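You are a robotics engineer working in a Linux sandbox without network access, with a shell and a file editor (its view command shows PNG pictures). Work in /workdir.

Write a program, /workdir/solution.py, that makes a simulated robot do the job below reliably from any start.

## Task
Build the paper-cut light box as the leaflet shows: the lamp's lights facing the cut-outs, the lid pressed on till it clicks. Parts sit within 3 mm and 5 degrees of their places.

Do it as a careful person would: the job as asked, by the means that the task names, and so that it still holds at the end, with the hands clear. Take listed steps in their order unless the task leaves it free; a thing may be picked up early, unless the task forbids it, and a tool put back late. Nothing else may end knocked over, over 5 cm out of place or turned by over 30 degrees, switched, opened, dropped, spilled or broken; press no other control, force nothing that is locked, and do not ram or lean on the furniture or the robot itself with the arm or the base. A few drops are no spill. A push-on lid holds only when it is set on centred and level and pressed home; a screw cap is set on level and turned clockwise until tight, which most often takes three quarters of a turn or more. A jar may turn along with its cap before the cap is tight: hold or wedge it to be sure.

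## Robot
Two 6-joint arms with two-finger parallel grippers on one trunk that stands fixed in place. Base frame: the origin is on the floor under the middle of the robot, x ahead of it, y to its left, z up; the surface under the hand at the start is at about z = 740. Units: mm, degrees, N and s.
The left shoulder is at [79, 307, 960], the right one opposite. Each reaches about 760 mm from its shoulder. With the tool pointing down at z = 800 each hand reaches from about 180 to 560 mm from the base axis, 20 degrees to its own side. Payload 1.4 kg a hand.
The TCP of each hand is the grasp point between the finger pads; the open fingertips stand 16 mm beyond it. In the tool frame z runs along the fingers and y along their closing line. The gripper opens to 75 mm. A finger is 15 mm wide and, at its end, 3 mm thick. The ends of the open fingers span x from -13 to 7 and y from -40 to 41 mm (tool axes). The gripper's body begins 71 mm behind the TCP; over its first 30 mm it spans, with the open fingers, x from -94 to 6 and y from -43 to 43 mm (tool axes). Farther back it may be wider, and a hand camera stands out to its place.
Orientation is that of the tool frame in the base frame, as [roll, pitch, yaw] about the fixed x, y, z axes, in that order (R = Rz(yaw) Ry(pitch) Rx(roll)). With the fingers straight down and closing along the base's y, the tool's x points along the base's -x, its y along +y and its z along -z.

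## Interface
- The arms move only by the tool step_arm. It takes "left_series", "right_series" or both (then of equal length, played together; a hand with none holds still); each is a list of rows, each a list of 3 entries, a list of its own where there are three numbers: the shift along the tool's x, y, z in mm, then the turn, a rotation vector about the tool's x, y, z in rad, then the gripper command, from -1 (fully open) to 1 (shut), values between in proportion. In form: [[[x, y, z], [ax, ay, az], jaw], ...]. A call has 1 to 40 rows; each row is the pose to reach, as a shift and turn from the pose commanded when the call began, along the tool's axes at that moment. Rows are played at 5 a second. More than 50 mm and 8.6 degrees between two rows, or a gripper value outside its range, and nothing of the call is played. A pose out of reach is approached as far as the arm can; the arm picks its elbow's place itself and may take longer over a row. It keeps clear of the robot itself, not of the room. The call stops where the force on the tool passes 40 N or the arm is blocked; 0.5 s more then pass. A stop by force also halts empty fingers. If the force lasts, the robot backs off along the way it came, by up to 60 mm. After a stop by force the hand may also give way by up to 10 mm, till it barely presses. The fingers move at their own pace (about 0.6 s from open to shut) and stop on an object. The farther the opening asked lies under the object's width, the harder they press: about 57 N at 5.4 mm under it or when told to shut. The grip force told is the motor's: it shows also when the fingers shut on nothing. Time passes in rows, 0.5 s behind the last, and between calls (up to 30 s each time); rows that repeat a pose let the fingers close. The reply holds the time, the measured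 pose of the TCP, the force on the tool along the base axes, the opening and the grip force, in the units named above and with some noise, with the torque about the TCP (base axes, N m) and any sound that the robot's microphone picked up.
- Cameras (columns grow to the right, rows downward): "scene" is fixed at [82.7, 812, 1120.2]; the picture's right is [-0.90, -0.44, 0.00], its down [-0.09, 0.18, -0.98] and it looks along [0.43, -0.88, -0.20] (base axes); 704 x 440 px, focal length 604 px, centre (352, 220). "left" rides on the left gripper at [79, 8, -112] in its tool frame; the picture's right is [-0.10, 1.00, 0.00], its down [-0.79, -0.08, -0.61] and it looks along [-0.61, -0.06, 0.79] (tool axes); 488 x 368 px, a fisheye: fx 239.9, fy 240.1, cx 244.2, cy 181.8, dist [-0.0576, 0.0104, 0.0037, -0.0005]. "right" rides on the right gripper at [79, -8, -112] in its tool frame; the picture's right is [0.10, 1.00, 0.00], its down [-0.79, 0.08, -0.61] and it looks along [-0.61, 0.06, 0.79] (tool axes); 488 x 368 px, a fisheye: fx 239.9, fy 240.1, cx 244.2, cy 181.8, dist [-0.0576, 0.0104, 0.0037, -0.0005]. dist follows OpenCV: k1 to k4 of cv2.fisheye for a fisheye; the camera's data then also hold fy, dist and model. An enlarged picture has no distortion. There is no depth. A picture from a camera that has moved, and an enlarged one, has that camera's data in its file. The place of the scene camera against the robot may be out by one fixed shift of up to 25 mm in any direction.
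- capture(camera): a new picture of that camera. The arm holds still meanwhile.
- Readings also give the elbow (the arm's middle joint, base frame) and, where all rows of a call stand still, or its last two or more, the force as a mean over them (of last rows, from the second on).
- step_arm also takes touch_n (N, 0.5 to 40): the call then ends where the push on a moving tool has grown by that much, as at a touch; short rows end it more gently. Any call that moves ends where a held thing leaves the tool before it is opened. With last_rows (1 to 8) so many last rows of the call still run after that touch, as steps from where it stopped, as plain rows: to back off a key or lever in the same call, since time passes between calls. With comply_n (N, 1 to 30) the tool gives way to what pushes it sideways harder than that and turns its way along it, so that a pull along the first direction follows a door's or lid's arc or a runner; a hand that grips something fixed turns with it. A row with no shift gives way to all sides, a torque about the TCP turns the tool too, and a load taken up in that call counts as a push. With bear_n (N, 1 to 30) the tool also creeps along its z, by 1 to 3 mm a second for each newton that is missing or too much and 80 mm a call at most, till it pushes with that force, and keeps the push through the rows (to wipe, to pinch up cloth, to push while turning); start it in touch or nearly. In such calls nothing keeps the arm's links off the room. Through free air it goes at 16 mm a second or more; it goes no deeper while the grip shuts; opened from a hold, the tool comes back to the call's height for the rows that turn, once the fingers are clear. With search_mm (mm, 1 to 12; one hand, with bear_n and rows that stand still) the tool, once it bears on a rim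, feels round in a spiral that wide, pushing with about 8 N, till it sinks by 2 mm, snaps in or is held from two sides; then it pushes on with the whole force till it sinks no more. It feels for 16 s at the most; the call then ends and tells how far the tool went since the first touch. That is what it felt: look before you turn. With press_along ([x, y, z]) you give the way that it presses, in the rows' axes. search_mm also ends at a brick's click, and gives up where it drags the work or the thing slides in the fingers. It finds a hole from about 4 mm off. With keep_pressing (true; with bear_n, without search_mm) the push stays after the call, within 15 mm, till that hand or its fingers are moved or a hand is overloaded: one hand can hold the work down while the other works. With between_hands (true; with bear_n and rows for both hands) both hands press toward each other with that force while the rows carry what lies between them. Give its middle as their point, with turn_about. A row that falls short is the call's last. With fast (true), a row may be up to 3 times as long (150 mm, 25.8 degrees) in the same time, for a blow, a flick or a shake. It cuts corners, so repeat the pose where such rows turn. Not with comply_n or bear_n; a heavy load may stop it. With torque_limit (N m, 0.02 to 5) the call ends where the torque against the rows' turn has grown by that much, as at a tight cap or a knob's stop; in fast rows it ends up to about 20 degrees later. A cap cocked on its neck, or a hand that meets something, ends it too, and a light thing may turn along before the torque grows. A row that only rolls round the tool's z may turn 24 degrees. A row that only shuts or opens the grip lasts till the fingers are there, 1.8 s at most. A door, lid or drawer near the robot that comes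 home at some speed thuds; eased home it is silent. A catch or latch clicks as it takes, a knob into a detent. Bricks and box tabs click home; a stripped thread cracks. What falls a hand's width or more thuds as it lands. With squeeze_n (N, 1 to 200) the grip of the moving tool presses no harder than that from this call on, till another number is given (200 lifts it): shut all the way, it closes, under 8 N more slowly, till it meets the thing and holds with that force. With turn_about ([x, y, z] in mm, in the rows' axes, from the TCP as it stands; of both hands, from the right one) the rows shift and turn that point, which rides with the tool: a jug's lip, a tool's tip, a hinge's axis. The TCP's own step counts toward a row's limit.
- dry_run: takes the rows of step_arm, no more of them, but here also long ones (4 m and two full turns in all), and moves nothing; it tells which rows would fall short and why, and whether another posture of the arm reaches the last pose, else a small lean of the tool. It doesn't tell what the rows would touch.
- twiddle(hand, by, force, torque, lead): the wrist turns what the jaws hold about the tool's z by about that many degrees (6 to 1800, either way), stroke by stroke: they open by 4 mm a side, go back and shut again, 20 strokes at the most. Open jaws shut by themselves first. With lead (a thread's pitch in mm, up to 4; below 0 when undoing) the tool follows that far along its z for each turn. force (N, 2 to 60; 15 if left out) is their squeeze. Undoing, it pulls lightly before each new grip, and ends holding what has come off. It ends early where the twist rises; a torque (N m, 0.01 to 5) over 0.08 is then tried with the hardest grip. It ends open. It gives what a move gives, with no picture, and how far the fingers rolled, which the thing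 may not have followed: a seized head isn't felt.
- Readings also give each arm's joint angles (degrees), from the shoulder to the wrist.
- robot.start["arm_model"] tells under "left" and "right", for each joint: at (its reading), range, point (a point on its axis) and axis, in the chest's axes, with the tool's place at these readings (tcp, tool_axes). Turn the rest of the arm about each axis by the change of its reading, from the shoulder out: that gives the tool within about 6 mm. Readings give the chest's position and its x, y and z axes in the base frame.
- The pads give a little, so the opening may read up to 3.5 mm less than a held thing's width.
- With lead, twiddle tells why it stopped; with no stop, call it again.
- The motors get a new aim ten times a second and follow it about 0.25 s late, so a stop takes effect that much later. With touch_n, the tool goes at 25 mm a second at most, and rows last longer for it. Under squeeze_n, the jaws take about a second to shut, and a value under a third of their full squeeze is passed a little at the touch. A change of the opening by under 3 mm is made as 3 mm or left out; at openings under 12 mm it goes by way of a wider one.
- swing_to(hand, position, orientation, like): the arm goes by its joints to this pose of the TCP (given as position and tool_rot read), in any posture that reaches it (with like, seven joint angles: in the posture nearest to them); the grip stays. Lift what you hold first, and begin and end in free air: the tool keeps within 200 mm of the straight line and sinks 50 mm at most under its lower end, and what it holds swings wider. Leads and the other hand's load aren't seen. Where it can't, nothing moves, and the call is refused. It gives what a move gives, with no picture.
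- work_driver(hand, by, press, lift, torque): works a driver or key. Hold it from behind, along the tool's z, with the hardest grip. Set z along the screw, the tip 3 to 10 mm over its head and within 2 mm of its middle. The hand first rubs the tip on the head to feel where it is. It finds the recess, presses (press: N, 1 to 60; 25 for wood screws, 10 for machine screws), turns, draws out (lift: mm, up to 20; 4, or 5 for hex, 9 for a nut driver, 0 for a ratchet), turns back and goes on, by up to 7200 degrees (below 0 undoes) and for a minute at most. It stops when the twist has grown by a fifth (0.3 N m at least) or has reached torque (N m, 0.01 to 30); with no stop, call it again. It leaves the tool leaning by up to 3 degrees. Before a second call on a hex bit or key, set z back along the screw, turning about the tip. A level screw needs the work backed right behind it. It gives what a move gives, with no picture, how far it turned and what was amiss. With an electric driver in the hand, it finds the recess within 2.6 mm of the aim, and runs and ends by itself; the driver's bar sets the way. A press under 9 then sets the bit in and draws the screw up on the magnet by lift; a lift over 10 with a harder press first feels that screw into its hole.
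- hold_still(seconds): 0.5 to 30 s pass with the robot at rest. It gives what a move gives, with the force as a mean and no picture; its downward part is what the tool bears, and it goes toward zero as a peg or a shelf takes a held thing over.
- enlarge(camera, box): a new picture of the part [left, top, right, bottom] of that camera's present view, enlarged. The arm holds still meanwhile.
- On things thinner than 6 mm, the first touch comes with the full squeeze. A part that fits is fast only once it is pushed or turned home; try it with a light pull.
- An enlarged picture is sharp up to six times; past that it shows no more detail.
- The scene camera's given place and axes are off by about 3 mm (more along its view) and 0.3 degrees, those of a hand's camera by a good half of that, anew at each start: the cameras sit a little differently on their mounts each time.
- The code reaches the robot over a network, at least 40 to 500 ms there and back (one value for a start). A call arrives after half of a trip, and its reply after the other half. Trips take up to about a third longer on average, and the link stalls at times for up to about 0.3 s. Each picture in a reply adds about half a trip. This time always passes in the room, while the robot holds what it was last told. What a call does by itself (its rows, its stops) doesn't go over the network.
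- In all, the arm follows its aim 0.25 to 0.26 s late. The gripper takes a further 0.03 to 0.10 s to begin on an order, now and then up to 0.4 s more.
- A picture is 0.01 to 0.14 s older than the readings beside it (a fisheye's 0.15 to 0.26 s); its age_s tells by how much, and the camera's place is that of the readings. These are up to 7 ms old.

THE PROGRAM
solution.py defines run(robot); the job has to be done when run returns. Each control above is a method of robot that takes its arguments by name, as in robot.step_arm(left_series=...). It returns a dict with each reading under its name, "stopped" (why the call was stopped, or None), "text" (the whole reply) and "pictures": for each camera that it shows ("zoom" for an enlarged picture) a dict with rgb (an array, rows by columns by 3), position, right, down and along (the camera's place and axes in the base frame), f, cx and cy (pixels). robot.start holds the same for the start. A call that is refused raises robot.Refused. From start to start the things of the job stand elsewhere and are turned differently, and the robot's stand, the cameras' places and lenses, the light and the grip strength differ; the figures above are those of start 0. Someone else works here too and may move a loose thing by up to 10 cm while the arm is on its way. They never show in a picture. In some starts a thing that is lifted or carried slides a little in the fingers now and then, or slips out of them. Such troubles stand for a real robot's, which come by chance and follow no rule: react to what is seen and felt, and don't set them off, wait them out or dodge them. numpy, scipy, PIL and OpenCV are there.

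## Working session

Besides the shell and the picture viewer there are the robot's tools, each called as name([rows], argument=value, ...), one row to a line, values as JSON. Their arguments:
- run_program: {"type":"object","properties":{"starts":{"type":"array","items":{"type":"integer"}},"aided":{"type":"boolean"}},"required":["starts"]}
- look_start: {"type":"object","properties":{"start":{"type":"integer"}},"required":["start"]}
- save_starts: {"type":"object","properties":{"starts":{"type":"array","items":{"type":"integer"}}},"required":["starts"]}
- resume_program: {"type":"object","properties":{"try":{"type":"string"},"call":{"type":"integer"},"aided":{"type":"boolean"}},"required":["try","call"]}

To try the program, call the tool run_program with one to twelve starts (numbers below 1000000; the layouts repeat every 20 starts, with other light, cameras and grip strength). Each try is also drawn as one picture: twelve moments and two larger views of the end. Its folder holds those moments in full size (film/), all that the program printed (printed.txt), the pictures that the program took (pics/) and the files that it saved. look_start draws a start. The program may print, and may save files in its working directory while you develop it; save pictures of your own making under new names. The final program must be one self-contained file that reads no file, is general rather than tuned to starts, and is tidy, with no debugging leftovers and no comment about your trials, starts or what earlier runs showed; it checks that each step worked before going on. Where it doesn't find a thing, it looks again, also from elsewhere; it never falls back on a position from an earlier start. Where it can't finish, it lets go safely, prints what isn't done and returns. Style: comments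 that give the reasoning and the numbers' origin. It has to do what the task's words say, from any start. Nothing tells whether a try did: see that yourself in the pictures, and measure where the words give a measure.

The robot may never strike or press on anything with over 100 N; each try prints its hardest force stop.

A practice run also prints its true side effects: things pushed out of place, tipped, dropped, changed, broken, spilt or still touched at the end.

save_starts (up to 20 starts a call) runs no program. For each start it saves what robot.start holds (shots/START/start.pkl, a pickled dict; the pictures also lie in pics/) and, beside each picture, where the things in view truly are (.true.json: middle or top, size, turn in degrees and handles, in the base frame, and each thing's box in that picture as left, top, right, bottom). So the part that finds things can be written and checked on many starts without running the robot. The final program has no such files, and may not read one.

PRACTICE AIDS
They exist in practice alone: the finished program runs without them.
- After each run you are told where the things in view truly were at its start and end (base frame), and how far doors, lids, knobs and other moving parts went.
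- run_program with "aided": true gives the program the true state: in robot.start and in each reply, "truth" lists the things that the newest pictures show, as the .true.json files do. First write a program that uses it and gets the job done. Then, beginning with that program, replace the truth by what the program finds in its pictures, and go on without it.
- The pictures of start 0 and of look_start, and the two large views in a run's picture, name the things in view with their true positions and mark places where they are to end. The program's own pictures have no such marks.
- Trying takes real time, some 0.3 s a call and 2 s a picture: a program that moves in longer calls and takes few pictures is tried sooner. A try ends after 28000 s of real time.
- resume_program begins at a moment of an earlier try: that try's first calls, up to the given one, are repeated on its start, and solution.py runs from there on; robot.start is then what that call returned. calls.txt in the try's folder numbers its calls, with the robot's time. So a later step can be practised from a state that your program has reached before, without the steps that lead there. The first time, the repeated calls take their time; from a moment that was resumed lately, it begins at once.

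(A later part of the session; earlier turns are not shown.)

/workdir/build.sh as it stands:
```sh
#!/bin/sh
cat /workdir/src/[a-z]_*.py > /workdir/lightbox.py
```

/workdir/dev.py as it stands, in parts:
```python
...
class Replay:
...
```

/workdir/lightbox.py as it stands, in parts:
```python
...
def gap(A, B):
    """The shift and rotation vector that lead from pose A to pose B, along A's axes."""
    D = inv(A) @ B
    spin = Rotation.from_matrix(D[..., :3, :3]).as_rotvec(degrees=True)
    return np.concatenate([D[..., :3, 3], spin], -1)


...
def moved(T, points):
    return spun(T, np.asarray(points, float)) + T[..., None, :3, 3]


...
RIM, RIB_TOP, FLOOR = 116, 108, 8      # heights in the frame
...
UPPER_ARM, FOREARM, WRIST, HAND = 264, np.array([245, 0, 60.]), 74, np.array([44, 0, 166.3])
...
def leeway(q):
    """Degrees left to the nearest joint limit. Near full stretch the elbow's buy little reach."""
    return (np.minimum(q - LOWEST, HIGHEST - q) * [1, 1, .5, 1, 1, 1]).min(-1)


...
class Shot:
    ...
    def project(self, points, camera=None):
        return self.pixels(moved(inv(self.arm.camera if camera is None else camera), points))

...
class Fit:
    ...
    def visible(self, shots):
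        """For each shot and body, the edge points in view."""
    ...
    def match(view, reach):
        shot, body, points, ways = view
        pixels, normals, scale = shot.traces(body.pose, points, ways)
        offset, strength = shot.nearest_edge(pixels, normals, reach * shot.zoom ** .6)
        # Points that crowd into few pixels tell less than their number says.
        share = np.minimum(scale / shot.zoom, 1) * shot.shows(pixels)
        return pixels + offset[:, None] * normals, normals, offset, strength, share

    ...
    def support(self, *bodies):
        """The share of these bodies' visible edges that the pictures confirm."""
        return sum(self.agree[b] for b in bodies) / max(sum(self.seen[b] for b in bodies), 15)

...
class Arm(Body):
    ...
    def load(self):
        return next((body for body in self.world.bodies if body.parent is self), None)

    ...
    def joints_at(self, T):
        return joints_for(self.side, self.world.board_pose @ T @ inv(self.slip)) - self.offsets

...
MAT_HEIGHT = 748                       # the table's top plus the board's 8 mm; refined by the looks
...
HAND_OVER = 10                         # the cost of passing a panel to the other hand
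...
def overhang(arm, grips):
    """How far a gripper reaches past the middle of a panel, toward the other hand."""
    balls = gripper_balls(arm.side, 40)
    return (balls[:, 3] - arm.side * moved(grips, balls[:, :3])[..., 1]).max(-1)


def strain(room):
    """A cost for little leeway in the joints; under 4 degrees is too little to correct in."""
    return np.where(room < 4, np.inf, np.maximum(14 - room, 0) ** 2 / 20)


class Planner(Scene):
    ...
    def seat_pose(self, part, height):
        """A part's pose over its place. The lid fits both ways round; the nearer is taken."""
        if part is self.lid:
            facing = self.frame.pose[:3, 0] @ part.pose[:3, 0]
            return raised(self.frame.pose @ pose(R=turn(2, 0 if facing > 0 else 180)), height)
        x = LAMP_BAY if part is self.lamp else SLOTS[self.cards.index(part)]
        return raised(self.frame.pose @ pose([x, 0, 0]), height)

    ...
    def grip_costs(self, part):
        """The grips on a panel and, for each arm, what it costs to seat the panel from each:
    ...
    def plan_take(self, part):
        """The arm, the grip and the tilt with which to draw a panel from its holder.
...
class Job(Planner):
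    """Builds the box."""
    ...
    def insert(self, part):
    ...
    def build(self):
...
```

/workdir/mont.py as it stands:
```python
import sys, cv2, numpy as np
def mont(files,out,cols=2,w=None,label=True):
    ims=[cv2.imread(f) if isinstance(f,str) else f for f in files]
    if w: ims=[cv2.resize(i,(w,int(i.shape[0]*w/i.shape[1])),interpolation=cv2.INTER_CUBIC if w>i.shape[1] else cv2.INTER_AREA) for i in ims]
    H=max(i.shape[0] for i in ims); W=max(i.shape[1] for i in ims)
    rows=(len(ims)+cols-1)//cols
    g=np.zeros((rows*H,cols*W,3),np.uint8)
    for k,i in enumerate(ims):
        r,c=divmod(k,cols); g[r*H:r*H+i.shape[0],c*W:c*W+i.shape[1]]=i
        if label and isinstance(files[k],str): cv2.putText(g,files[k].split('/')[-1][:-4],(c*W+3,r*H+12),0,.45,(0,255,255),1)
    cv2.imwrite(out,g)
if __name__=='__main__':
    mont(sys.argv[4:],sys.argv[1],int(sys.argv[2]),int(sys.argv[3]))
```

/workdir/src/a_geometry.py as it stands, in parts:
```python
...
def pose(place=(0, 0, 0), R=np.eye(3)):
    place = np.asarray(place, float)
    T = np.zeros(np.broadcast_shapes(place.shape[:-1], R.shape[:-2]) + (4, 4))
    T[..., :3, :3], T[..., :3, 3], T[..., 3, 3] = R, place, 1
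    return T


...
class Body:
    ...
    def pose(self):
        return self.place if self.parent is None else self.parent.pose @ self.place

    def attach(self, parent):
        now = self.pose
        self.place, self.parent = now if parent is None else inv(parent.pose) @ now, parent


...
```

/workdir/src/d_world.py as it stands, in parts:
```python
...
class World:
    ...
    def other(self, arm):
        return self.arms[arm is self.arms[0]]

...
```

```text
   village    right th   40 cam top tcp [-40. 103.] tilt 0 [-26.  28. 120.  53.  55.  58.] drop 24.0 [ 13.  32.  80.  58.  51. 107.]
   mountain   left  th  -68 cam low tcp [-5. 97.] tilt 0 [  -4.   56.   69.   66.   22. -101.] drop 26.0 [ 24.  34.  82.  19.  32. -40.]
   night sky  left  th  -68 cam low tcp [-5. 97.] tilt 0 [  -5.   37.  103.   52.   23. -103.] drop 26.0 [ 24.  36.  77.  21.  32. -40.]
   lamp       right th   60 cam low tcp [36. 92.] tilt 0 [ -4.  58.  62.  68.  30. -99.] drop 32.0 [ 23.  42.  62.  42.  37. -50.]
   lid right 20.0 [ 44.  52.  50.  76. 110. -96.] t 7.952741861343384
(420, 25)
   snowman    right th   68 cam low tcp [ 5. 97.] tilt 0 [  -5.   40.   98.   54.   23. -103.] drop 26.0 [ 27.  25.  95.  12.  34. -37.]
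   fir tree   right th   56 cam low tcp [-3. 95.] tilt 0 [ 58.  51.  78.  -1.  64. -19.] drop 30.0 [ 28.  31.  78.  36.  43. -47.]
   village    right th   60 cam low tcp [-4. 94.] tilt 0 [  -5.   18.  130.   42.   30. -101.] drop 30.0 [ 26.  32.  78.  32.  39. -46.]
   mountain   left  th  -52 cam low tcp [-7. 96.] tilt 0 [ -6.  52.  67.  68.  38. -99.] drop 30.0 [ 23.  36.  67.  50.  43. -56.]
   night sky  left  th  -40 cam top tcp [ 40. 103.] tilt 0 [-20.  42.  95.  59.  53.  65.] drop 24.0 [ 12.  38.  69.  63.  51. 106.]
   lamp       right th   68 cam low tcp [ 5. 95.] tilt 0 [  -4.   60.   61.   69.   22. -100.] drop 28.0 [ 23.  40.  71.  25.  31. -41.]
   lid left 20.0 [ 44.  52.  50.  76. 110. -96.] t 7.3161561489105225
(420, 75)
   snowman    right th   68 cam low tcp [-5. 97.] tilt 0 [  1.  36. 105.  36.  22. -87.] drop 26.0 [ 31.  29.  90.   9.  37. -32.]
   fir tree   left  th  -40 cam top tcp [ 10. 103.] tilt 0 [-29.  30. 116.  56.  56.  54.] drop 24.0 [ 11.  28.  85.  58.  51. 104.]
   village    right th   68 cam low tcp [-5. 97.] tilt 0 [  2.  17. 135.  23.  22. -86.] drop 26.0 [ 29.  34.  82.  13.  36. -34.]
   mountain   left  th  -28 cam top tcp [ -2. 100.] tilt 0 [-14.  56.  62.  70.  63.  74.] drop 28.0 [ 15.  36.  67.  69.  63. 106.]
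   night sky  left  th  -40 cam top tcp [ 10. 103.] tilt 0 [-22.  44.  91.  63.  54.  62.] drop 24.0 [ 10.  38.  70.  65.  51. 102.]
   lamp       right th   68 cam low tcp [-5. 95.] tilt 0 [  1.  55.  70.  53.  22. -88.] drop 28.0 [ 27.  44.  66.  22.  34. -36.]
   lid left 5.0 [  35.   44.   59.   75.   95. -105.] t 9.05846381187439
(420, 125)
   snowman    right th   68 cam low tcp [-5. 97.] tilt 0 [  9.  34. 110.  16.  24. -68.] drop 26.0 [ 36.  35.  82.   7.  42. -27.]
   fir tree   left  th  -36 cam top tcp [ -1. 104.] tilt 0 [-34.  31. 111.  60.  61.  50.] drop 24.0 [ 6. 28. 82. 65. 54. 97.]
   village    right th   68 cam low tcp [-5. 97.] tilt 0 [ 12.  15. 141.  -4.  25. -60.] drop 26.0 [ 34.  40.  73.  12.  40. -29.]
   mountain   left  th  -24 cam top tcp [-43. 101.] tilt 0 [-14.  55.  62.  70.  67.  75.] drop 28.0 [ 15.  37.  64.  73.  67. 106.]
   night sky  left  th  -36 cam top tcp [ -1. 104.] tilt 0 [-27.  45.  86.  67.  58.  58.] drop 24.0 [ 6. 38. 67. 71. 54. 97.]
   lamp       right th   68 cam low tcp [-5. 95.] tilt 0 [  7.  52.  76.  35.  23. -72.] drop 28.0 [ 32.  50.  55.  22.  38. -31.]
   lid left 0.0 [  28.   41.   65.   75.   90. -102.] t 8.826323509216309
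(470, -75)
   snowman    right th   36 cam top tcp [  1. 104.] tilt 0 [-17.  52.  72.  68.  56.  69.] drop 24.0 [ 12.  38.  67.  66.  55. 105.]
   fir tree   left  th  -68 cam low tcp [-15.  97.] tilt 0 [  5.  24. 125.  19.  23. -77.] drop 26.0 [ 29.  45.  64.  20.  36. -34.]
   village    right th   36 cam top tcp [  1. 104.] tilt 0 [-23.  33. 107.  55.  57.  63.] drop 24.0 [ 11.  45.  54.  72.  55. 104.]
   mountain   left  th  -72 cam low tcp [-15.  96.] tilt 0 [  2.  64.  54.  54.  18. -83.] drop 28.0 [ 27.  50.  59.  17.  32. -31.]
   night sky  left  th  -72 cam low tcp [-5. 96.] tilt 0 [  1.  43.  95.  38.  18. -85.] drop 28.0 [ 26.  53.  54.  21.  31. -33.]
   lamp       right th   64 cam low tcp [46. 91.] tilt 15 [ -10.   66.   48.   71.   25. -112.] drop 34.0 [ 16.  55.  41.  55.  30. -58.]
   lid right 20.0 [  36.   53.   49.   73.  109. -105.] t 6.622375011444092
(470, 25)
   snowman    right th   68 cam low tcp [ 5. 97.] tilt 0 [  -4.   49.   81.   60.   22. -101.] drop 26.0 [ 24.  36.  78.  21.  32. -40.]
   fir tree   left  th  -40 cam top tcp [ 30. 103.] tilt 0 [-21.  34. 109.  54.  53.  64.] drop 24.0 [ 13.  41.  64.  64.  51. 107.]
   village    right th   68 cam low tcp [ 5. 97.] tilt 0 [  -6.   30.  116.   48.   23. -105.] drop 26.0 [ 23.  42.  67.  27.  31. -42.]
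   mountain   left  th  -60 cam low tcp [-46.  94.] tilt 3 [ -3.  64.  48.  70.  30. -96.] drop 30.0 [ 23.  50.  49.  48.  37. -50.]
   night sky  left  th  -48 cam top tcp [ 32. 107.] tilt 0 [-18.  54.  76.  69.  45.  64.] drop 26.0 [ 10.  52.  49.  68.  43. 105.]
   lamp       right th   72 cam low tcp [35. 89.] tilt 6 [ -1.  68.  48.  61.  18. -94.] drop 34.0 [ 23.  56.  49.  25.  29. -36.]
   lid left 25.0 [30. 52. 47. 57. 90.  0.] t 6.511142015457153
(470, 75)
   snowman    right th   68 cam low tcp [-5. 97.] tilt 0 [  1.  45.  88.  44.  22. -87.] drop 26.0 [ 28.  39.  73.  18.  35. -35.]
   fir tree   left  th  -36 cam top tcp [ -1. 104.] tilt 0 [-23.  33. 107.  55.  57.  63.] drop 24.0 [ 12.  41.  61.  69.  55. 104.]
   village    right th   68 cam low tcp [-5. 97.] tilt 0 [  1.  26. 122.  29.  22. -86.] drop 26.0 [ 27.  46.  62.  24.  34. -37.]
   mountain   left  th  -36 cam top tcp [-41. 104.] tilt 6 [-11.  65.  47.  70.  54.  77.] drop 26.0 [ 16.  52.  42.  75.  56. 109.]
   night sky  left  th  -40 cam top tcp [10. 98.] tilt 0 [-20.  53.  74.  68.  53.  65.] drop 28.0 [  9.  54.  43.  76.  51. 101.]
   lamp       right th   72 cam low tcp [ 5. 89.] tilt 3 [  1.  68.  48.  58.  18. -86.] drop 34.0 [ 25.  58.  44.  25.  31. -33.]
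   lid left 20.0 [  36.   53.   49.   73.  109. -105.] t 5.9883482456207275
(520, -75)
   snowman    right th   40 cam top tcp [-0. 98.] tilt 6 [-17.  63.  54.  70.  50.  68.] drop 34.0 [ 10.  53.  44.  75.  51. 103.]
   fir tree   left  th  -72 cam low tcp [-5. 91.] tilt 0 [  2.  36. 109.  30.  18. -85.] drop 32.0 [ 25.  56.  48.  23.  31. -33.]
   village    right th   52 cam top tcp [-13.  96.] tilt 0 [-25.  54.  84.  71.  44.  53.] drop 48.0 [  6.  62.  34.  76.  38. 100.]
   mountain   left  th  -76 cam low tcp [ 6. 95.] tilt 18 [ -1.  70.  46.  48.  14. -93.] drop 28.0 [ 23.  62.  39.  22.  26. -30.]
   night sky  left  th  -80 cam low tcp [16. 99.] tilt 0 [  -3.   61.   65.   69.   10. -105.] drop 22.0 [ 21.  63.  40.  13.  23. -25.]
   lamp       right th    0 cam low tcp [-60. 100.] tilt 18 [ -2.  60.  47.  55.  89. -92.] 
        HAND at [-92.  88. 109.   7.  -8.   3.] [ 38.  32.  71.  67.  89. -55.] left th  -84 cam low tcp [66. 91.] [ 14.  12. 126. -12.  22. -42.] drop 30.0 [ 15.  62.  48.   2.  16. -21.]
   lid right 30.0 [24. 52. 48. 50. 92.  3.] t 6.348564624786377
(520, 25)
   snowman    right th   68 cam low tcp [15. 97.] tilt 0 [ -3.  59.  61.  66.  22. -97.] drop 26.0 [ 23.  50.  54.  33.  31. -42.]
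   fir tree   right th   72 cam low tcp [35. 96.] tilt 0 [ 50.  70.  53. -10.  52. -15.] drop 28.0 [ 23.  54.  51.  25.  29. -36.]
   village    right th   72 cam low tcp [15. 91.] tilt 0 [  -5.   40.  102.   52.   19. -105.] drop 32.0 [ 21.  56.  46.  30.  27. -39.]
   mountain   left  th  -36 cam low tcp [29. 99.] tilt 18 [ -5.  58.  53.  55.  53. -96.] 
        HAND at [-231.   33.  164.   -3.   -5.    4.] [ 35. -14. 115.  49.  63. -45.] right th   80 cam low tcp [-46.  94.] [ 36.  -7. 136. -14.  34. -24.] drop 28.0 [ 13.  53.  59.  16.  17. -36.]
   night sky  left  th  -40 cam top tcp [ 0. 98.] tilt 0 [-11.  59.  63.  67.  51.  76.]    night sky the cut-out cannot be handed over
   lamp       right th   36 cam low tcp [-59.  97.] tilt 18 [ -2.  62.  45.  56.  53. -93.] 
        HAND at [-142.  -90.  126.    4.   -0.   -0.] [ 17.   9. 101.  56.  53. -67.] left th  -84 cam low tcp [16. 96.] [ 32.  18. 122. -32.  33. -16.] drop 26.0 [ 10.  59.  49.  12.  12. -30.]
   lid left 35.0 [28. 52. 49. 44. 89. -2.] t 14.198880434036255
(520, 75)
   snowman    right th   72 cam low tcp [ 5. 96.] tilt 0 [  1.  57.  69.  51.  18. -86.] drop 28.0 [ 26.  52.  55.  20.  31. -33.]
   fir tree   left  th  -48 cam top tcp [ 12. 102.] tilt 0 [-24.  50.  86.  68.  47.  56.] drop 36.0 [  7.  57.  41.  75.  42. 100.]
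   village    right th   76 cam low tcp [-6. 95.] tilt 0 [ -1.  39. 106.  39.  14. -94.] drop 28.0 [ 23.  57.  49.  16.  27. -29.]
   mountain   left  th   -8 cam low tcp [ 62. 102.] tilt 18 [ -5.  55.  55.  52.  81. -95.] 
        HAND at [-158.   44.  129.   -7.   -4.    2.] [ 21.   4. 102.  65.  78. -66.] right th   84 cam low tcp [-46.  93.] [ 38.  16. 119. -24.  38. -21.] drop 28.0 [ 18.  55.  63.  -8.  19. -18.]
   night sky  left  th  -36 cam top tcp [-1. 99.] tilt 3 [-16.  59.  60.  69.  55.  70.]    night sky the cut-out cannot be handed over
   lamp       right th   52 cam low tcp [-33.  94.] tilt 18 [  1.  64.  47.  49.  38. -88.] 
        HAND at [-142. -140.  126.    4.   -0.   -0.] [ 15.   7. 110.  41.  37. -64.] left th  -84 cam low tcp [16. 96.] [ 32.  18. 122. -32.  33. -16.] drop 26.0 [  5.  64.  37.  40.   8. -50.]
   lid left 30.0 [24. 52. 48. 50. 92.  3.] t 10.84642219543457
```

```bash
cd /workdir && cat > t15.py <<'E'
from dev import *
def desc(G): return f'th {np.degrees(np.arctan2(G[1,2],-G[2,2])):4.0f} cam {"top" if G[2,0]>0 else "low"} tcp {G[1:3,3].round()}'
j=Job(Replay('runs/008_start0/log.pkl')); j.bodies=[j.board,j.frame,j.lamp,*j.cards,j.lid]; j.lid.place=pose([-100,0,0])
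j.board_pose=pose([520,25,748])
for p in j.cards[:4]: p.place=j.seat_pose(p,FLOOR); p.attach(j.frame)
p=j.cards[4]
arm,G,tilt,direct=j.plan_take(p)
grips,direct,best=j.grip_costs(p)
t=j.other(arm)
print(overhang(arm,G))
worth=np.where(overhang(t,grips)+overhang(arm,G)<-4,best[t],np.inf)
for k in np.argsort(worth)[:40]: print(desc(grips[k]),worth[k].round(1),overhang(t,grips[k]).round(),direct[t][k])
print(np.isfinite(worth).sum())
for k in np.argsort(direct[arm])[:20]: print(desc(grips[k]),direct[arm][k].round(1),overhang(arm,grips[k]).round())
E
python3 t15.py
```

```text
13.026296563440255
th   48 cam top tcp [-32.  97.] 17.2 -18.0 inf
th   44 cam top tcp [-31.  98.] 17.2 -17.0 inf
th   52 cam top tcp [-33.  96.] 17.3 -18.0 inf
th   56 cam top tcp [-33. 100.] 17.3 -18.0 inf
th   56 cam top tcp [-33.  95.] 17.3 -18.0 inf
th   60 cam top tcp [-34.  99.] 17.3 -18.0 inf
th   52 cam top tcp [-33. 101.] 17.3 -18.0 inf
th   64 cam top tcp [-34.  98.] 17.3 -19.0 inf
th   60 cam top tcp [-34.  94.] 17.3 -18.0 inf
th   68 cam top tcp [-35.  97.] 17.3 -19.0 inf
th   48 cam top tcp [-32. 102.] 17.3 -18.0 inf
th   64 cam top tcp [-34.  93.] 17.3 -19.0 inf
th   72 cam top tcp [-35.  96.] 17.3 -19.0 inf
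th   84 cam top tcp [-46.  93.] 17.3 -29.0 inf
th   80 cam top tcp [-46.  94.] 17.3 -29.0 inf
th   76 cam top tcp [-36.  95.] 17.4 -19.0 inf
th   68 cam top tcp [-35. 102.] 17.4 -19.0 inf
th   84 cam top tcp [-46.  98.] 17.4 -29.0 inf
th   76 cam top tcp [-46.  95.] 17.4 -29.0 inf
th   68 cam top tcp [-35.  92.] 17.4 -19.0 inf
th   64 cam top tcp [-34. 103.] 17.4 -19.0 inf
th   72 cam top tcp [-35. 101.] 17.4 -19.0 inf
th   88 cam top tcp [-46.  92.] 17.4 -29.0 inf
th   88 cam top tcp [-46.  97.] 17.4 -29.0 inf
th   72 cam top tcp [-45.  96.] 17.4 -29.0 inf
th   76 cam top tcp [-36. 100.] 17.4 -19.0 inf
th   44 cam top tcp [-31. 103.] 17.4 -17.0 inf
th   68 cam top tcp [-45.  97.] 17.4 -29.0 inf
th   80 cam top tcp [-46.  99.] 17.4 -29.0 inf
th   72 cam top tcp [-45.  91.] 17.4 -29.0 inf
th   80 cam top tcp [-36.  94.] 17.4 -19.0 inf
th   60 cam top tcp [-44.  94.] 17.4 -28.0 inf
th   68 cam top tcp [-45.  92.] 17.4 -29.0 inf
th   56 cam top tcp [-43.  95.] 17.4 -28.0 inf
th   60 cam top tcp [-34. 104.] 17.4 -18.0 inf
th   52 cam top tcp [-43.  96.] 17.4 -28.0 inf
th   64 cam top tcp [-44.  93.] 17.4 -29.0 inf
th   72 cam top tcp [-35.  91.] 17.4 -19.0 inf
th   76 cam top tcp [-46.  90.] 17.4 -29.0 inf
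th   64 cam top tcp [-44.  98.] 17.4 -29.0 inf
243
th  -80 cam low tcp [ 6. 99.] 6.0 11.0
th  -80 cam low tcp [16. 94.] 6.0 1.0
th  -80 cam low tcp [16. 99.] 6.2 1.0
th  -80 cam low tcp [26. 94.] 6.3 -9.0
th  -80 cam low tcp [26. 99.] 6.5 -9.0
th  -80 cam low tcp [36. 94.] 6.6 -19.0
th  -80 cam low tcp [36. 99.] 6.9 -19.0
th  -84 cam low tcp [16. 98.] 6.9 0.0
th  -80 cam low tcp [36. 89.] 6.9 -19.0
th  -80 cam low tcp [46. 94.] 7.1 -29.0
th  -80 cam low tcp [46. 89.] 7.3 -29.0
th  -80 cam low tcp [46. 99.] 7.5 -29.0
th  -84 cam low tcp [26. 93.] 8.0 -10.0
th  -84 cam low tcp [26. 98.] 8.1 -10.0
th  -80 cam low tcp [56. 89.] 8.1 -39.0
th  -80 cam low tcp [56. 94.] 8.2 -39.0
th  -76 cam low tcp [ 6. 95.] 8.3 11.0
th  -76 cam low tcp [16. 90.] 8.4 1.0
th  -80 cam low tcp [56. 99.] 8.7 -39.0
th  -76 cam low tcp [16. 95.] 8.8 1.0
```

```bash
cd /workdir && cat > edit.py <<'E'
def sub(f,a,b):
    f='/workdir/src/'+[n for n in __import__('os').listdir('/workdir/src') if n.startswith(f+'_')][0]
    s=open(f).read(); assert s.count(a)==1,(f,a,s.count(a)); open(f,'w').write(s.replace(a,b))
E
python3 - <<'E'
from edit import sub
sub('f','''        """The grips on a panel and, for each arm, what it costs to seat the panel from each:
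        directly, and at best with up to two hand-overs."""''','''        """The grips on a panel and, for each arm, what it costs to seat the panel from each:
        directly, at best with up to two hand-overs, and if the grip is to be taken in the air."""''')
sub('f','''        reach, best = {arm: overhang(arm, grips) for arm in self.arms}, direct
        for _ in range(2):
            passed = {arm: np.where(reach[arm][:, None] + reach[other] < -10, best[other], np.inf)
                      for arm, other in (self.arms, self.arms[::-1])}
            best = {arm: np.minimum(direct[arm], holding + HAND_OVER + passed[arm].min(1))
                    for arm in self.arms}
        return grips, direct, best
''','''        meeting = inv(self.board_pose) @ pose([370, 0, MAT_HEIGHT + 160]) @ grips
        aloft = {arm: strain(leeway(arm.joints_at(meeting))) for arm in self.arms}
        reach, best = {arm: overhang(arm, grips) for arm in self.arms}, direct
        for _ in range(2):
            taken = {arm: best[arm] + aloft[arm] for arm in self.arms}
            passed = {arm: np.where(reach[arm][:, None] + reach[other] < -10, taken[other], np.inf)
                      for arm, other in (self.arms, self.arms[::-1])}
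            best = {arm: np.minimum(direct[arm], holding + HAND_OVER + passed[arm].min(1))
                    for arm in self.arms}
        return grips, direct, best, taken
''')
sub('f','''        grips, direct, best = self.grip_costs(part)
        choices = []''','''        grips, direct, best, _ = self.grip_costs(part)
        choices = []''')
sub('f','''        grips, direct, best = self.grip_costs(part)
        worth = np.where(overhang(taker, grips) + overhang(giver, held) < -4, best[taker], np.inf)''','''        grips, direct, best, taken = self.grip_costs(part)
        worth = np.where(overhang(taker, grips) + overhang(giver, held) < -4, taken[taker], np.inf)''')
E
./build.sh; python3 t8.py 520
cat > dev.py <<'E'
import sys,time,pickle,os; sys.path.insert(0,'/workdir')
import lightbox as lb
from lightbox import *
from mont import mont
np.set_printoptions(precision=2,suppress=True,linewidth=200)
def overlay(fit,shot,s=1):
    im=cv2.resize(shot.rgb[...,::-1],None,fx=s,fy=s,interpolation=cv2.INTER_CUBIC)
    for v in fit.visible([shot]):
        f,n,off,st,sh=fit.match(v,2)
        for a,w,o in zip(shot.project(moved(v[1].pose,v[2])),st,off):
            cv2.circle(im,tuple(((a+.5)*s).astype(int)),1 if s>1 else 0,(0,255,0) if w>.3 and abs(o)<shot.zoom**.6 else (0,0,255),-1)
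    return im
def desc(G): return f'th {np.degrees(np.arctan2(G[1,2],-G[2,2])):.1f} cam {"top" if G[2,0]>0 else "low"} tcp {G[:3,3].round(1)}'
class Replay:
    class Refused(Exception): pass
    def __init__(s,path):
        s.log=pickle.load(open(path,'rb')); s.start=s.log[0][2]; s.i=0
    def __getattr__(s,n):
        def f(**k):
            s.i+=1
            if s.i>=len(s.log) or s.log[s.i][0]!=n: raise EOFError(f'replay ends at {s.i} {n}')
            o=dict(s.log[s.i][2])
            if 'pictures' in o: o['pictures']={c:{**p,'rgb':cv2.imdecode(p['png'],1)} if 'png' in p else p for c,p in o['pictures'].items()}
            return o
        return f
class Rec:
    def __init__(s,r): s.r=r; s.start=r.start; s.log=[('start',{},r.start)]; s.Refused=r.Refused; s.i=0
    def __getattr__(s,n):
        def f(**k):
            o=getattr(s.r,n)(**k); s.i+=1
            c=dict(o)
            if c.get('pictures'): c['pictures']={a:{**{x:y for x,y in p.items() if x!='rgb'},'png':cv2.imencode('.png',p['rgb'])[1]} for a,p in o['pictures'].items()}
            s.log.append((n,k,c))
            if o.get('stopped'): print('   STOPPED',s.i,o['stopped'])
            for l in o.get('text','').split('\n'):
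                if any(w in l.lower() for w in('sound','click','thud','heard','short','note')): print('   TEXT',s.i,l)
            return o
        return f
def instrument(j,rec,folder='.'):
    n=[0]; os.makedirs(folder+'/fits',exist_ok=True); t0=time.time()
    def wrap(o,name,after=None,before=None):
        g=getattr(o,name,None)
        if g is None: return
        def f(*a,**k):
            if before: before(*a,**k)
            r=g(*a,**k)
            if after: after(r,*a,**k)
            return r
        setattr(o,name,f)
    def looked(f,arms,part=None,slack=None,focus=None):
        n[0]+=1
        ims=[overlay(f,s) for s in f.shots]
        cv2.imwrite(f'{folder}/fits/{n[0]:03d}.jpg',np.hstack([np.pad(i,((0,488-i.shape[0]),(0,488-i.shape[1]),(0,0))) for i in ims]),[cv2.IMWRITE_JPEG_QUALITY,88])
        s=f'   [{n[0]} c{rec.i}] '+''.join(a.name[0] for a in arms)+f' brd {f.support(j.board):.2f} frm {f.support(j.frame):.2f} {gap(pose(),j.frame.pose)[[0,1,5]].round(1)} anc {[int(f.anchors[a]) for a in arms]}'
        if part:
            s+=f' part {f.support(part):.2f}/{f.seen[part]:.0f}'
            if len(arms)==2: s+=f' seat {gap(j.seat_pose(part,0),part.pose).round(1)}'
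            else: s+=f' at {gap(pose(),part.pose).round(1)}'
            h=part.parent if part.parent in arms else arms[0] if len(arms)==1 else None
            if h: G=inv(part.pose)@h.pose; s+=f' {desc(G)} n {np.degrees(G[0,[0,2]]).round(1)} w {h.width}'
        print(s)
    wrap(j,'look',looked)
    wrap(j,'search_near',before=lambda b,*a:print('    search',b.name,f'{a[1].support(b):.2f}'))
    wrap(j,'search_mat',lambda r,b,*a:print('    mat',b.name,r,gap(pose(),b.pose).round(1)))
    wrap(j,'plan_take',lambda r,p:print(f'== {p.name} t={time.time()-t0:.0f} c{rec.i}',r[0].name,desc(r[1]),r[2:]))
    wrap(j,'plan_hand_over',lambda r,p:print('  HAND',gap(pose(),r[0]).round(),desc(r[1]),r[2]))
    wrap(j,'plan_lid',lambda r:print(f'== lid t={time.time()-t0:.0f} c{rec.i}',r[0].name,np.degrees(np.arccos(-r[1][2,2])).round()))
    wrap(j,'survey',lambda r:print('board',gap(pose(),j.board_pose),[(c.name,c.pose[:2,3]) for c in j.cards]))
    for m in ('line_up','slide_down','press_lid','close_in'): wrap(j,m,lambda r,*a,m=m:None if r else print('  FAIL',m))
    for a in j.arms:
        wrap(a,'grip',lambda r,o,a=a:print('  grip',a.name,o,'->',r,f'c{rec.i}'))
        wrap(a,'press',lambda r,q,nw,a=a:print('  press',nw,r.get(a.name+'_mean force'),(a.q-q).round(1)))
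    wrap(j,'route',lambda r,a,*x,**k:None if r else print('  no route',a.name))
E
cat > solution.py <<'E'
import sys; sys.path.insert(0,'/workdir')
from dev import *
import traceback
def run(robot):
    r=Rec(robot); j=Job(r); t=time.time(); instrument(j,r)
    try: j.build()
    except Exception: print(traceback.format_exc())
    pickle.dump(r.log,open('log.pkl','wb')); print('time',time.time()-t,'calls',r.i)
E
df -h /workdir; du -sh runs/*
```

```text
(520, -75)
   snowman    right th   40 cam top tcp [-0. 98.] tilt 6 [-17.  63.  54.  70.  50.  68.] drop 34.0 [ 10.  53.  44.  75.  51. 103.]
   fir tree   left  th  -72 cam low tcp [-5. 91.] tilt 0 [  2.  36. 109.  30.  18. -85.] drop 32.0 [ 25.  56.  48.  23.  31. -33.]
   village    right th   52 cam top tcp [-13.  96.] tilt 0 [-25.  54.  84.  71.  44.  53.] drop 48.0 [  6.  62.  34.  76.  38. 100.]
   mountain   left  th  -76 cam low tcp [ 6. 95.] tilt 18 [ -1.  70.  46.  48.  14. -93.] drop 28.0 [ 23.  62.  39.  22.  26. -30.]
   night sky  left  th  -80 cam low tcp [16. 99.] tilt 0 [  -3.   61.   65.   69.   10. -105.] drop 22.0 [ 21.  63.  40.  13.  23. -25.]
   lamp       right th    0 cam low tcp [-60. 100.] tilt 18 [ -2.  60.  47.  55.  89. -92.] 
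        HAND at [-92.  88. 109.   7.  -8.   3.] [ 38.  32.  71.  67.  89. -55.] left th  -84 cam low tcp [66. 91.] [ 14.  12. 126. -12.  22. -42.] drop 30.0 [ 15.  62.  48.   2.  16. -21.]
   lid right 30.0 [24. 52. 48. 50. 92.  3.] t 6.697671175003052
(520, 25)
   snowman    right th   68 cam low tcp [15. 97.] tilt 0 [ -3.  59.  61.  66.  22. -97.] drop 26.0 [ 23.  50.  54.  33.  31. -42.]
   fir tree   right th   72 cam low tcp [35. 96.] tilt 0 [ 50.  70.  53. -10.  52. -15.] drop 28.0 [ 23.  54.  51.  25.  29. -36.]
   village    right th   72 cam low tcp [15. 91.] tilt 0 [  -5.   40.  102.   52.   19. -105.] drop 32.0 [ 21.  56.  46.  30.  27. -39.]
   mountain   left  th  -36 cam low tcp [29. 99.] tilt 18 [ -5.  58.  53.  55.  53. -96.] 
        HAND at [-231.   33.  164.   -3.   -5.    4.] [ 35. -14. 115.  49.  63. -45.] right th   80 cam low tcp [-46.  94.] [ 36.  -7. 136. -14.  34. -24.] drop 28.0 [ 13.  53.  59.  16.  17. -36.]
   night sky  left  th  -40 cam top tcp [ 0. 98.] tilt 0 [-11.  59.  63.  67.  51.  76.] 
        HAND at [-76.  61. 167.  -3.  -7.   0.] [ 10.  17.  95.  52.  49. 104.] right th   88 cam low tcp [-46.  87.] [ 26.  23. 112. -34.  27. -16.] 
        HAND at [-100.  -12.  167.   -1.   -3.   -3.] [ 17.  14. 127. -43.  20. -10.] left th  -80 cam low tcp [ 6. 99.] [ 19.  14. 112.  -6.  19. -32.] drop 22.0 [ 12.  57.  49.  25.  15. -40.]
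   lamp       right th   36 cam low tcp [-59.  97.] tilt 18 [ -2.  62.  45.  56.  53. -93.] 
        HAND at [-178.  -31.  123.   -1.   -2.   -0.] [ 33.   5. 104.  48.  62. -52.] left th  -84 cam low tcp [16. 96.] [ 25.   8. 141. -46.  25. -14.] drop 26.0 [ 10.  59.  49.  12.  12. -30.]
   lid left 35.0 [28. 52. 49. 44. 89. -2.] t 16.95371103286743
(520, 75)
   snowman    right th   72 cam low tcp [ 5. 96.] tilt 0 [  1.  57.  69.  51.  18. -86.] drop 28.0 [ 26.  52.  55.  20.  31. -33.]
   fir tree   left  th  -48 cam top tcp [ 12. 102.] tilt 0 [-24.  50.  86.  68.  47.  56.] drop 36.0 [  7.  57.  41.  75.  42. 100.]
   village    right th   76 cam low tcp [-6. 95.] tilt 0 [ -1.  39. 106.  39.  14. -94.] drop 28.0 [ 23.  57.  49.  16.  27. -29.]
   mountain   left  th   -8 cam low tcp [ 62. 102.] tilt 18 [ -5.  55.  55.  52.  81. -95.] 
        HAND at [-158.   44.  129.   -7.   -4.    2.] [ 21.   4. 102.  65.  78. -66.] right th   84 cam low tcp [-46.  93.] [ 38.  16. 119. -24.  38. -21.] drop 28.0 [ 18.  55.  63.  -8.  19. -18.]
   night sky  left  th  -36 cam top tcp [-1. 99.] tilt 3 [-16.  59.  60.  69.  55.  70.] 
        HAND at [-76.  11. 167.  -3.  -7.   0.] [ 11.  17.  93.  54.  53. 104.] right th   84 cam low tcp [-56.  88.] [ 26.  20. 110. -20.  28. -24.] 
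        HAND at [-100.  -62.  167.   -1.   -3.   -3.] [ 16.  11. 124. -25.  21. -21.] left th  -80 cam low tcp [ 6. 99.] [ 19.  14. 112.  -6.  19. -32.] drop 22.0 [  7.  60.  40.  47.  12. -56.]
   lamp       right th   52 cam low tcp [-33.  94.] tilt 18 [  1.  64.  47.  49.  38. -88.] 
        HAND at [-178.  -81.  123.   -1.   -2.   -0.] [ 30.   2. 115.  29.  48. -48.] left th  -84 cam low tcp [16. 96.] [ 25.   8. 141. -46.  25. -14.] drop 26.0 [  5.  64.  37.  40.   8. -50.]
   lid left 30.0 [24. 52. 48. 50. 92.  3.] t 13.33944034576416
Filesystem      Size  Used Avail Use% Mounted on
/dev/vda        252G  1.9G   80G   3% /
1008K	runs/002_start1
9.6M	runs/003_start1
6.6M	runs/004_start12
21M	runs/005_start12
53M	runs/006_start12
15M	runs/007_start12
8.6M	runs/008_start0
9.6M	runs/008_start10
8.6M	runs/008_start14
7.9M	runs/008_start15
8.2M	runs/008_start3
8.6M	runs/008_start8
8.8M	runs/009_start12
72M	runs/010_start12
106M	runs/011_start12
13M	runs/012_start0
68M	runs/012_start12
```

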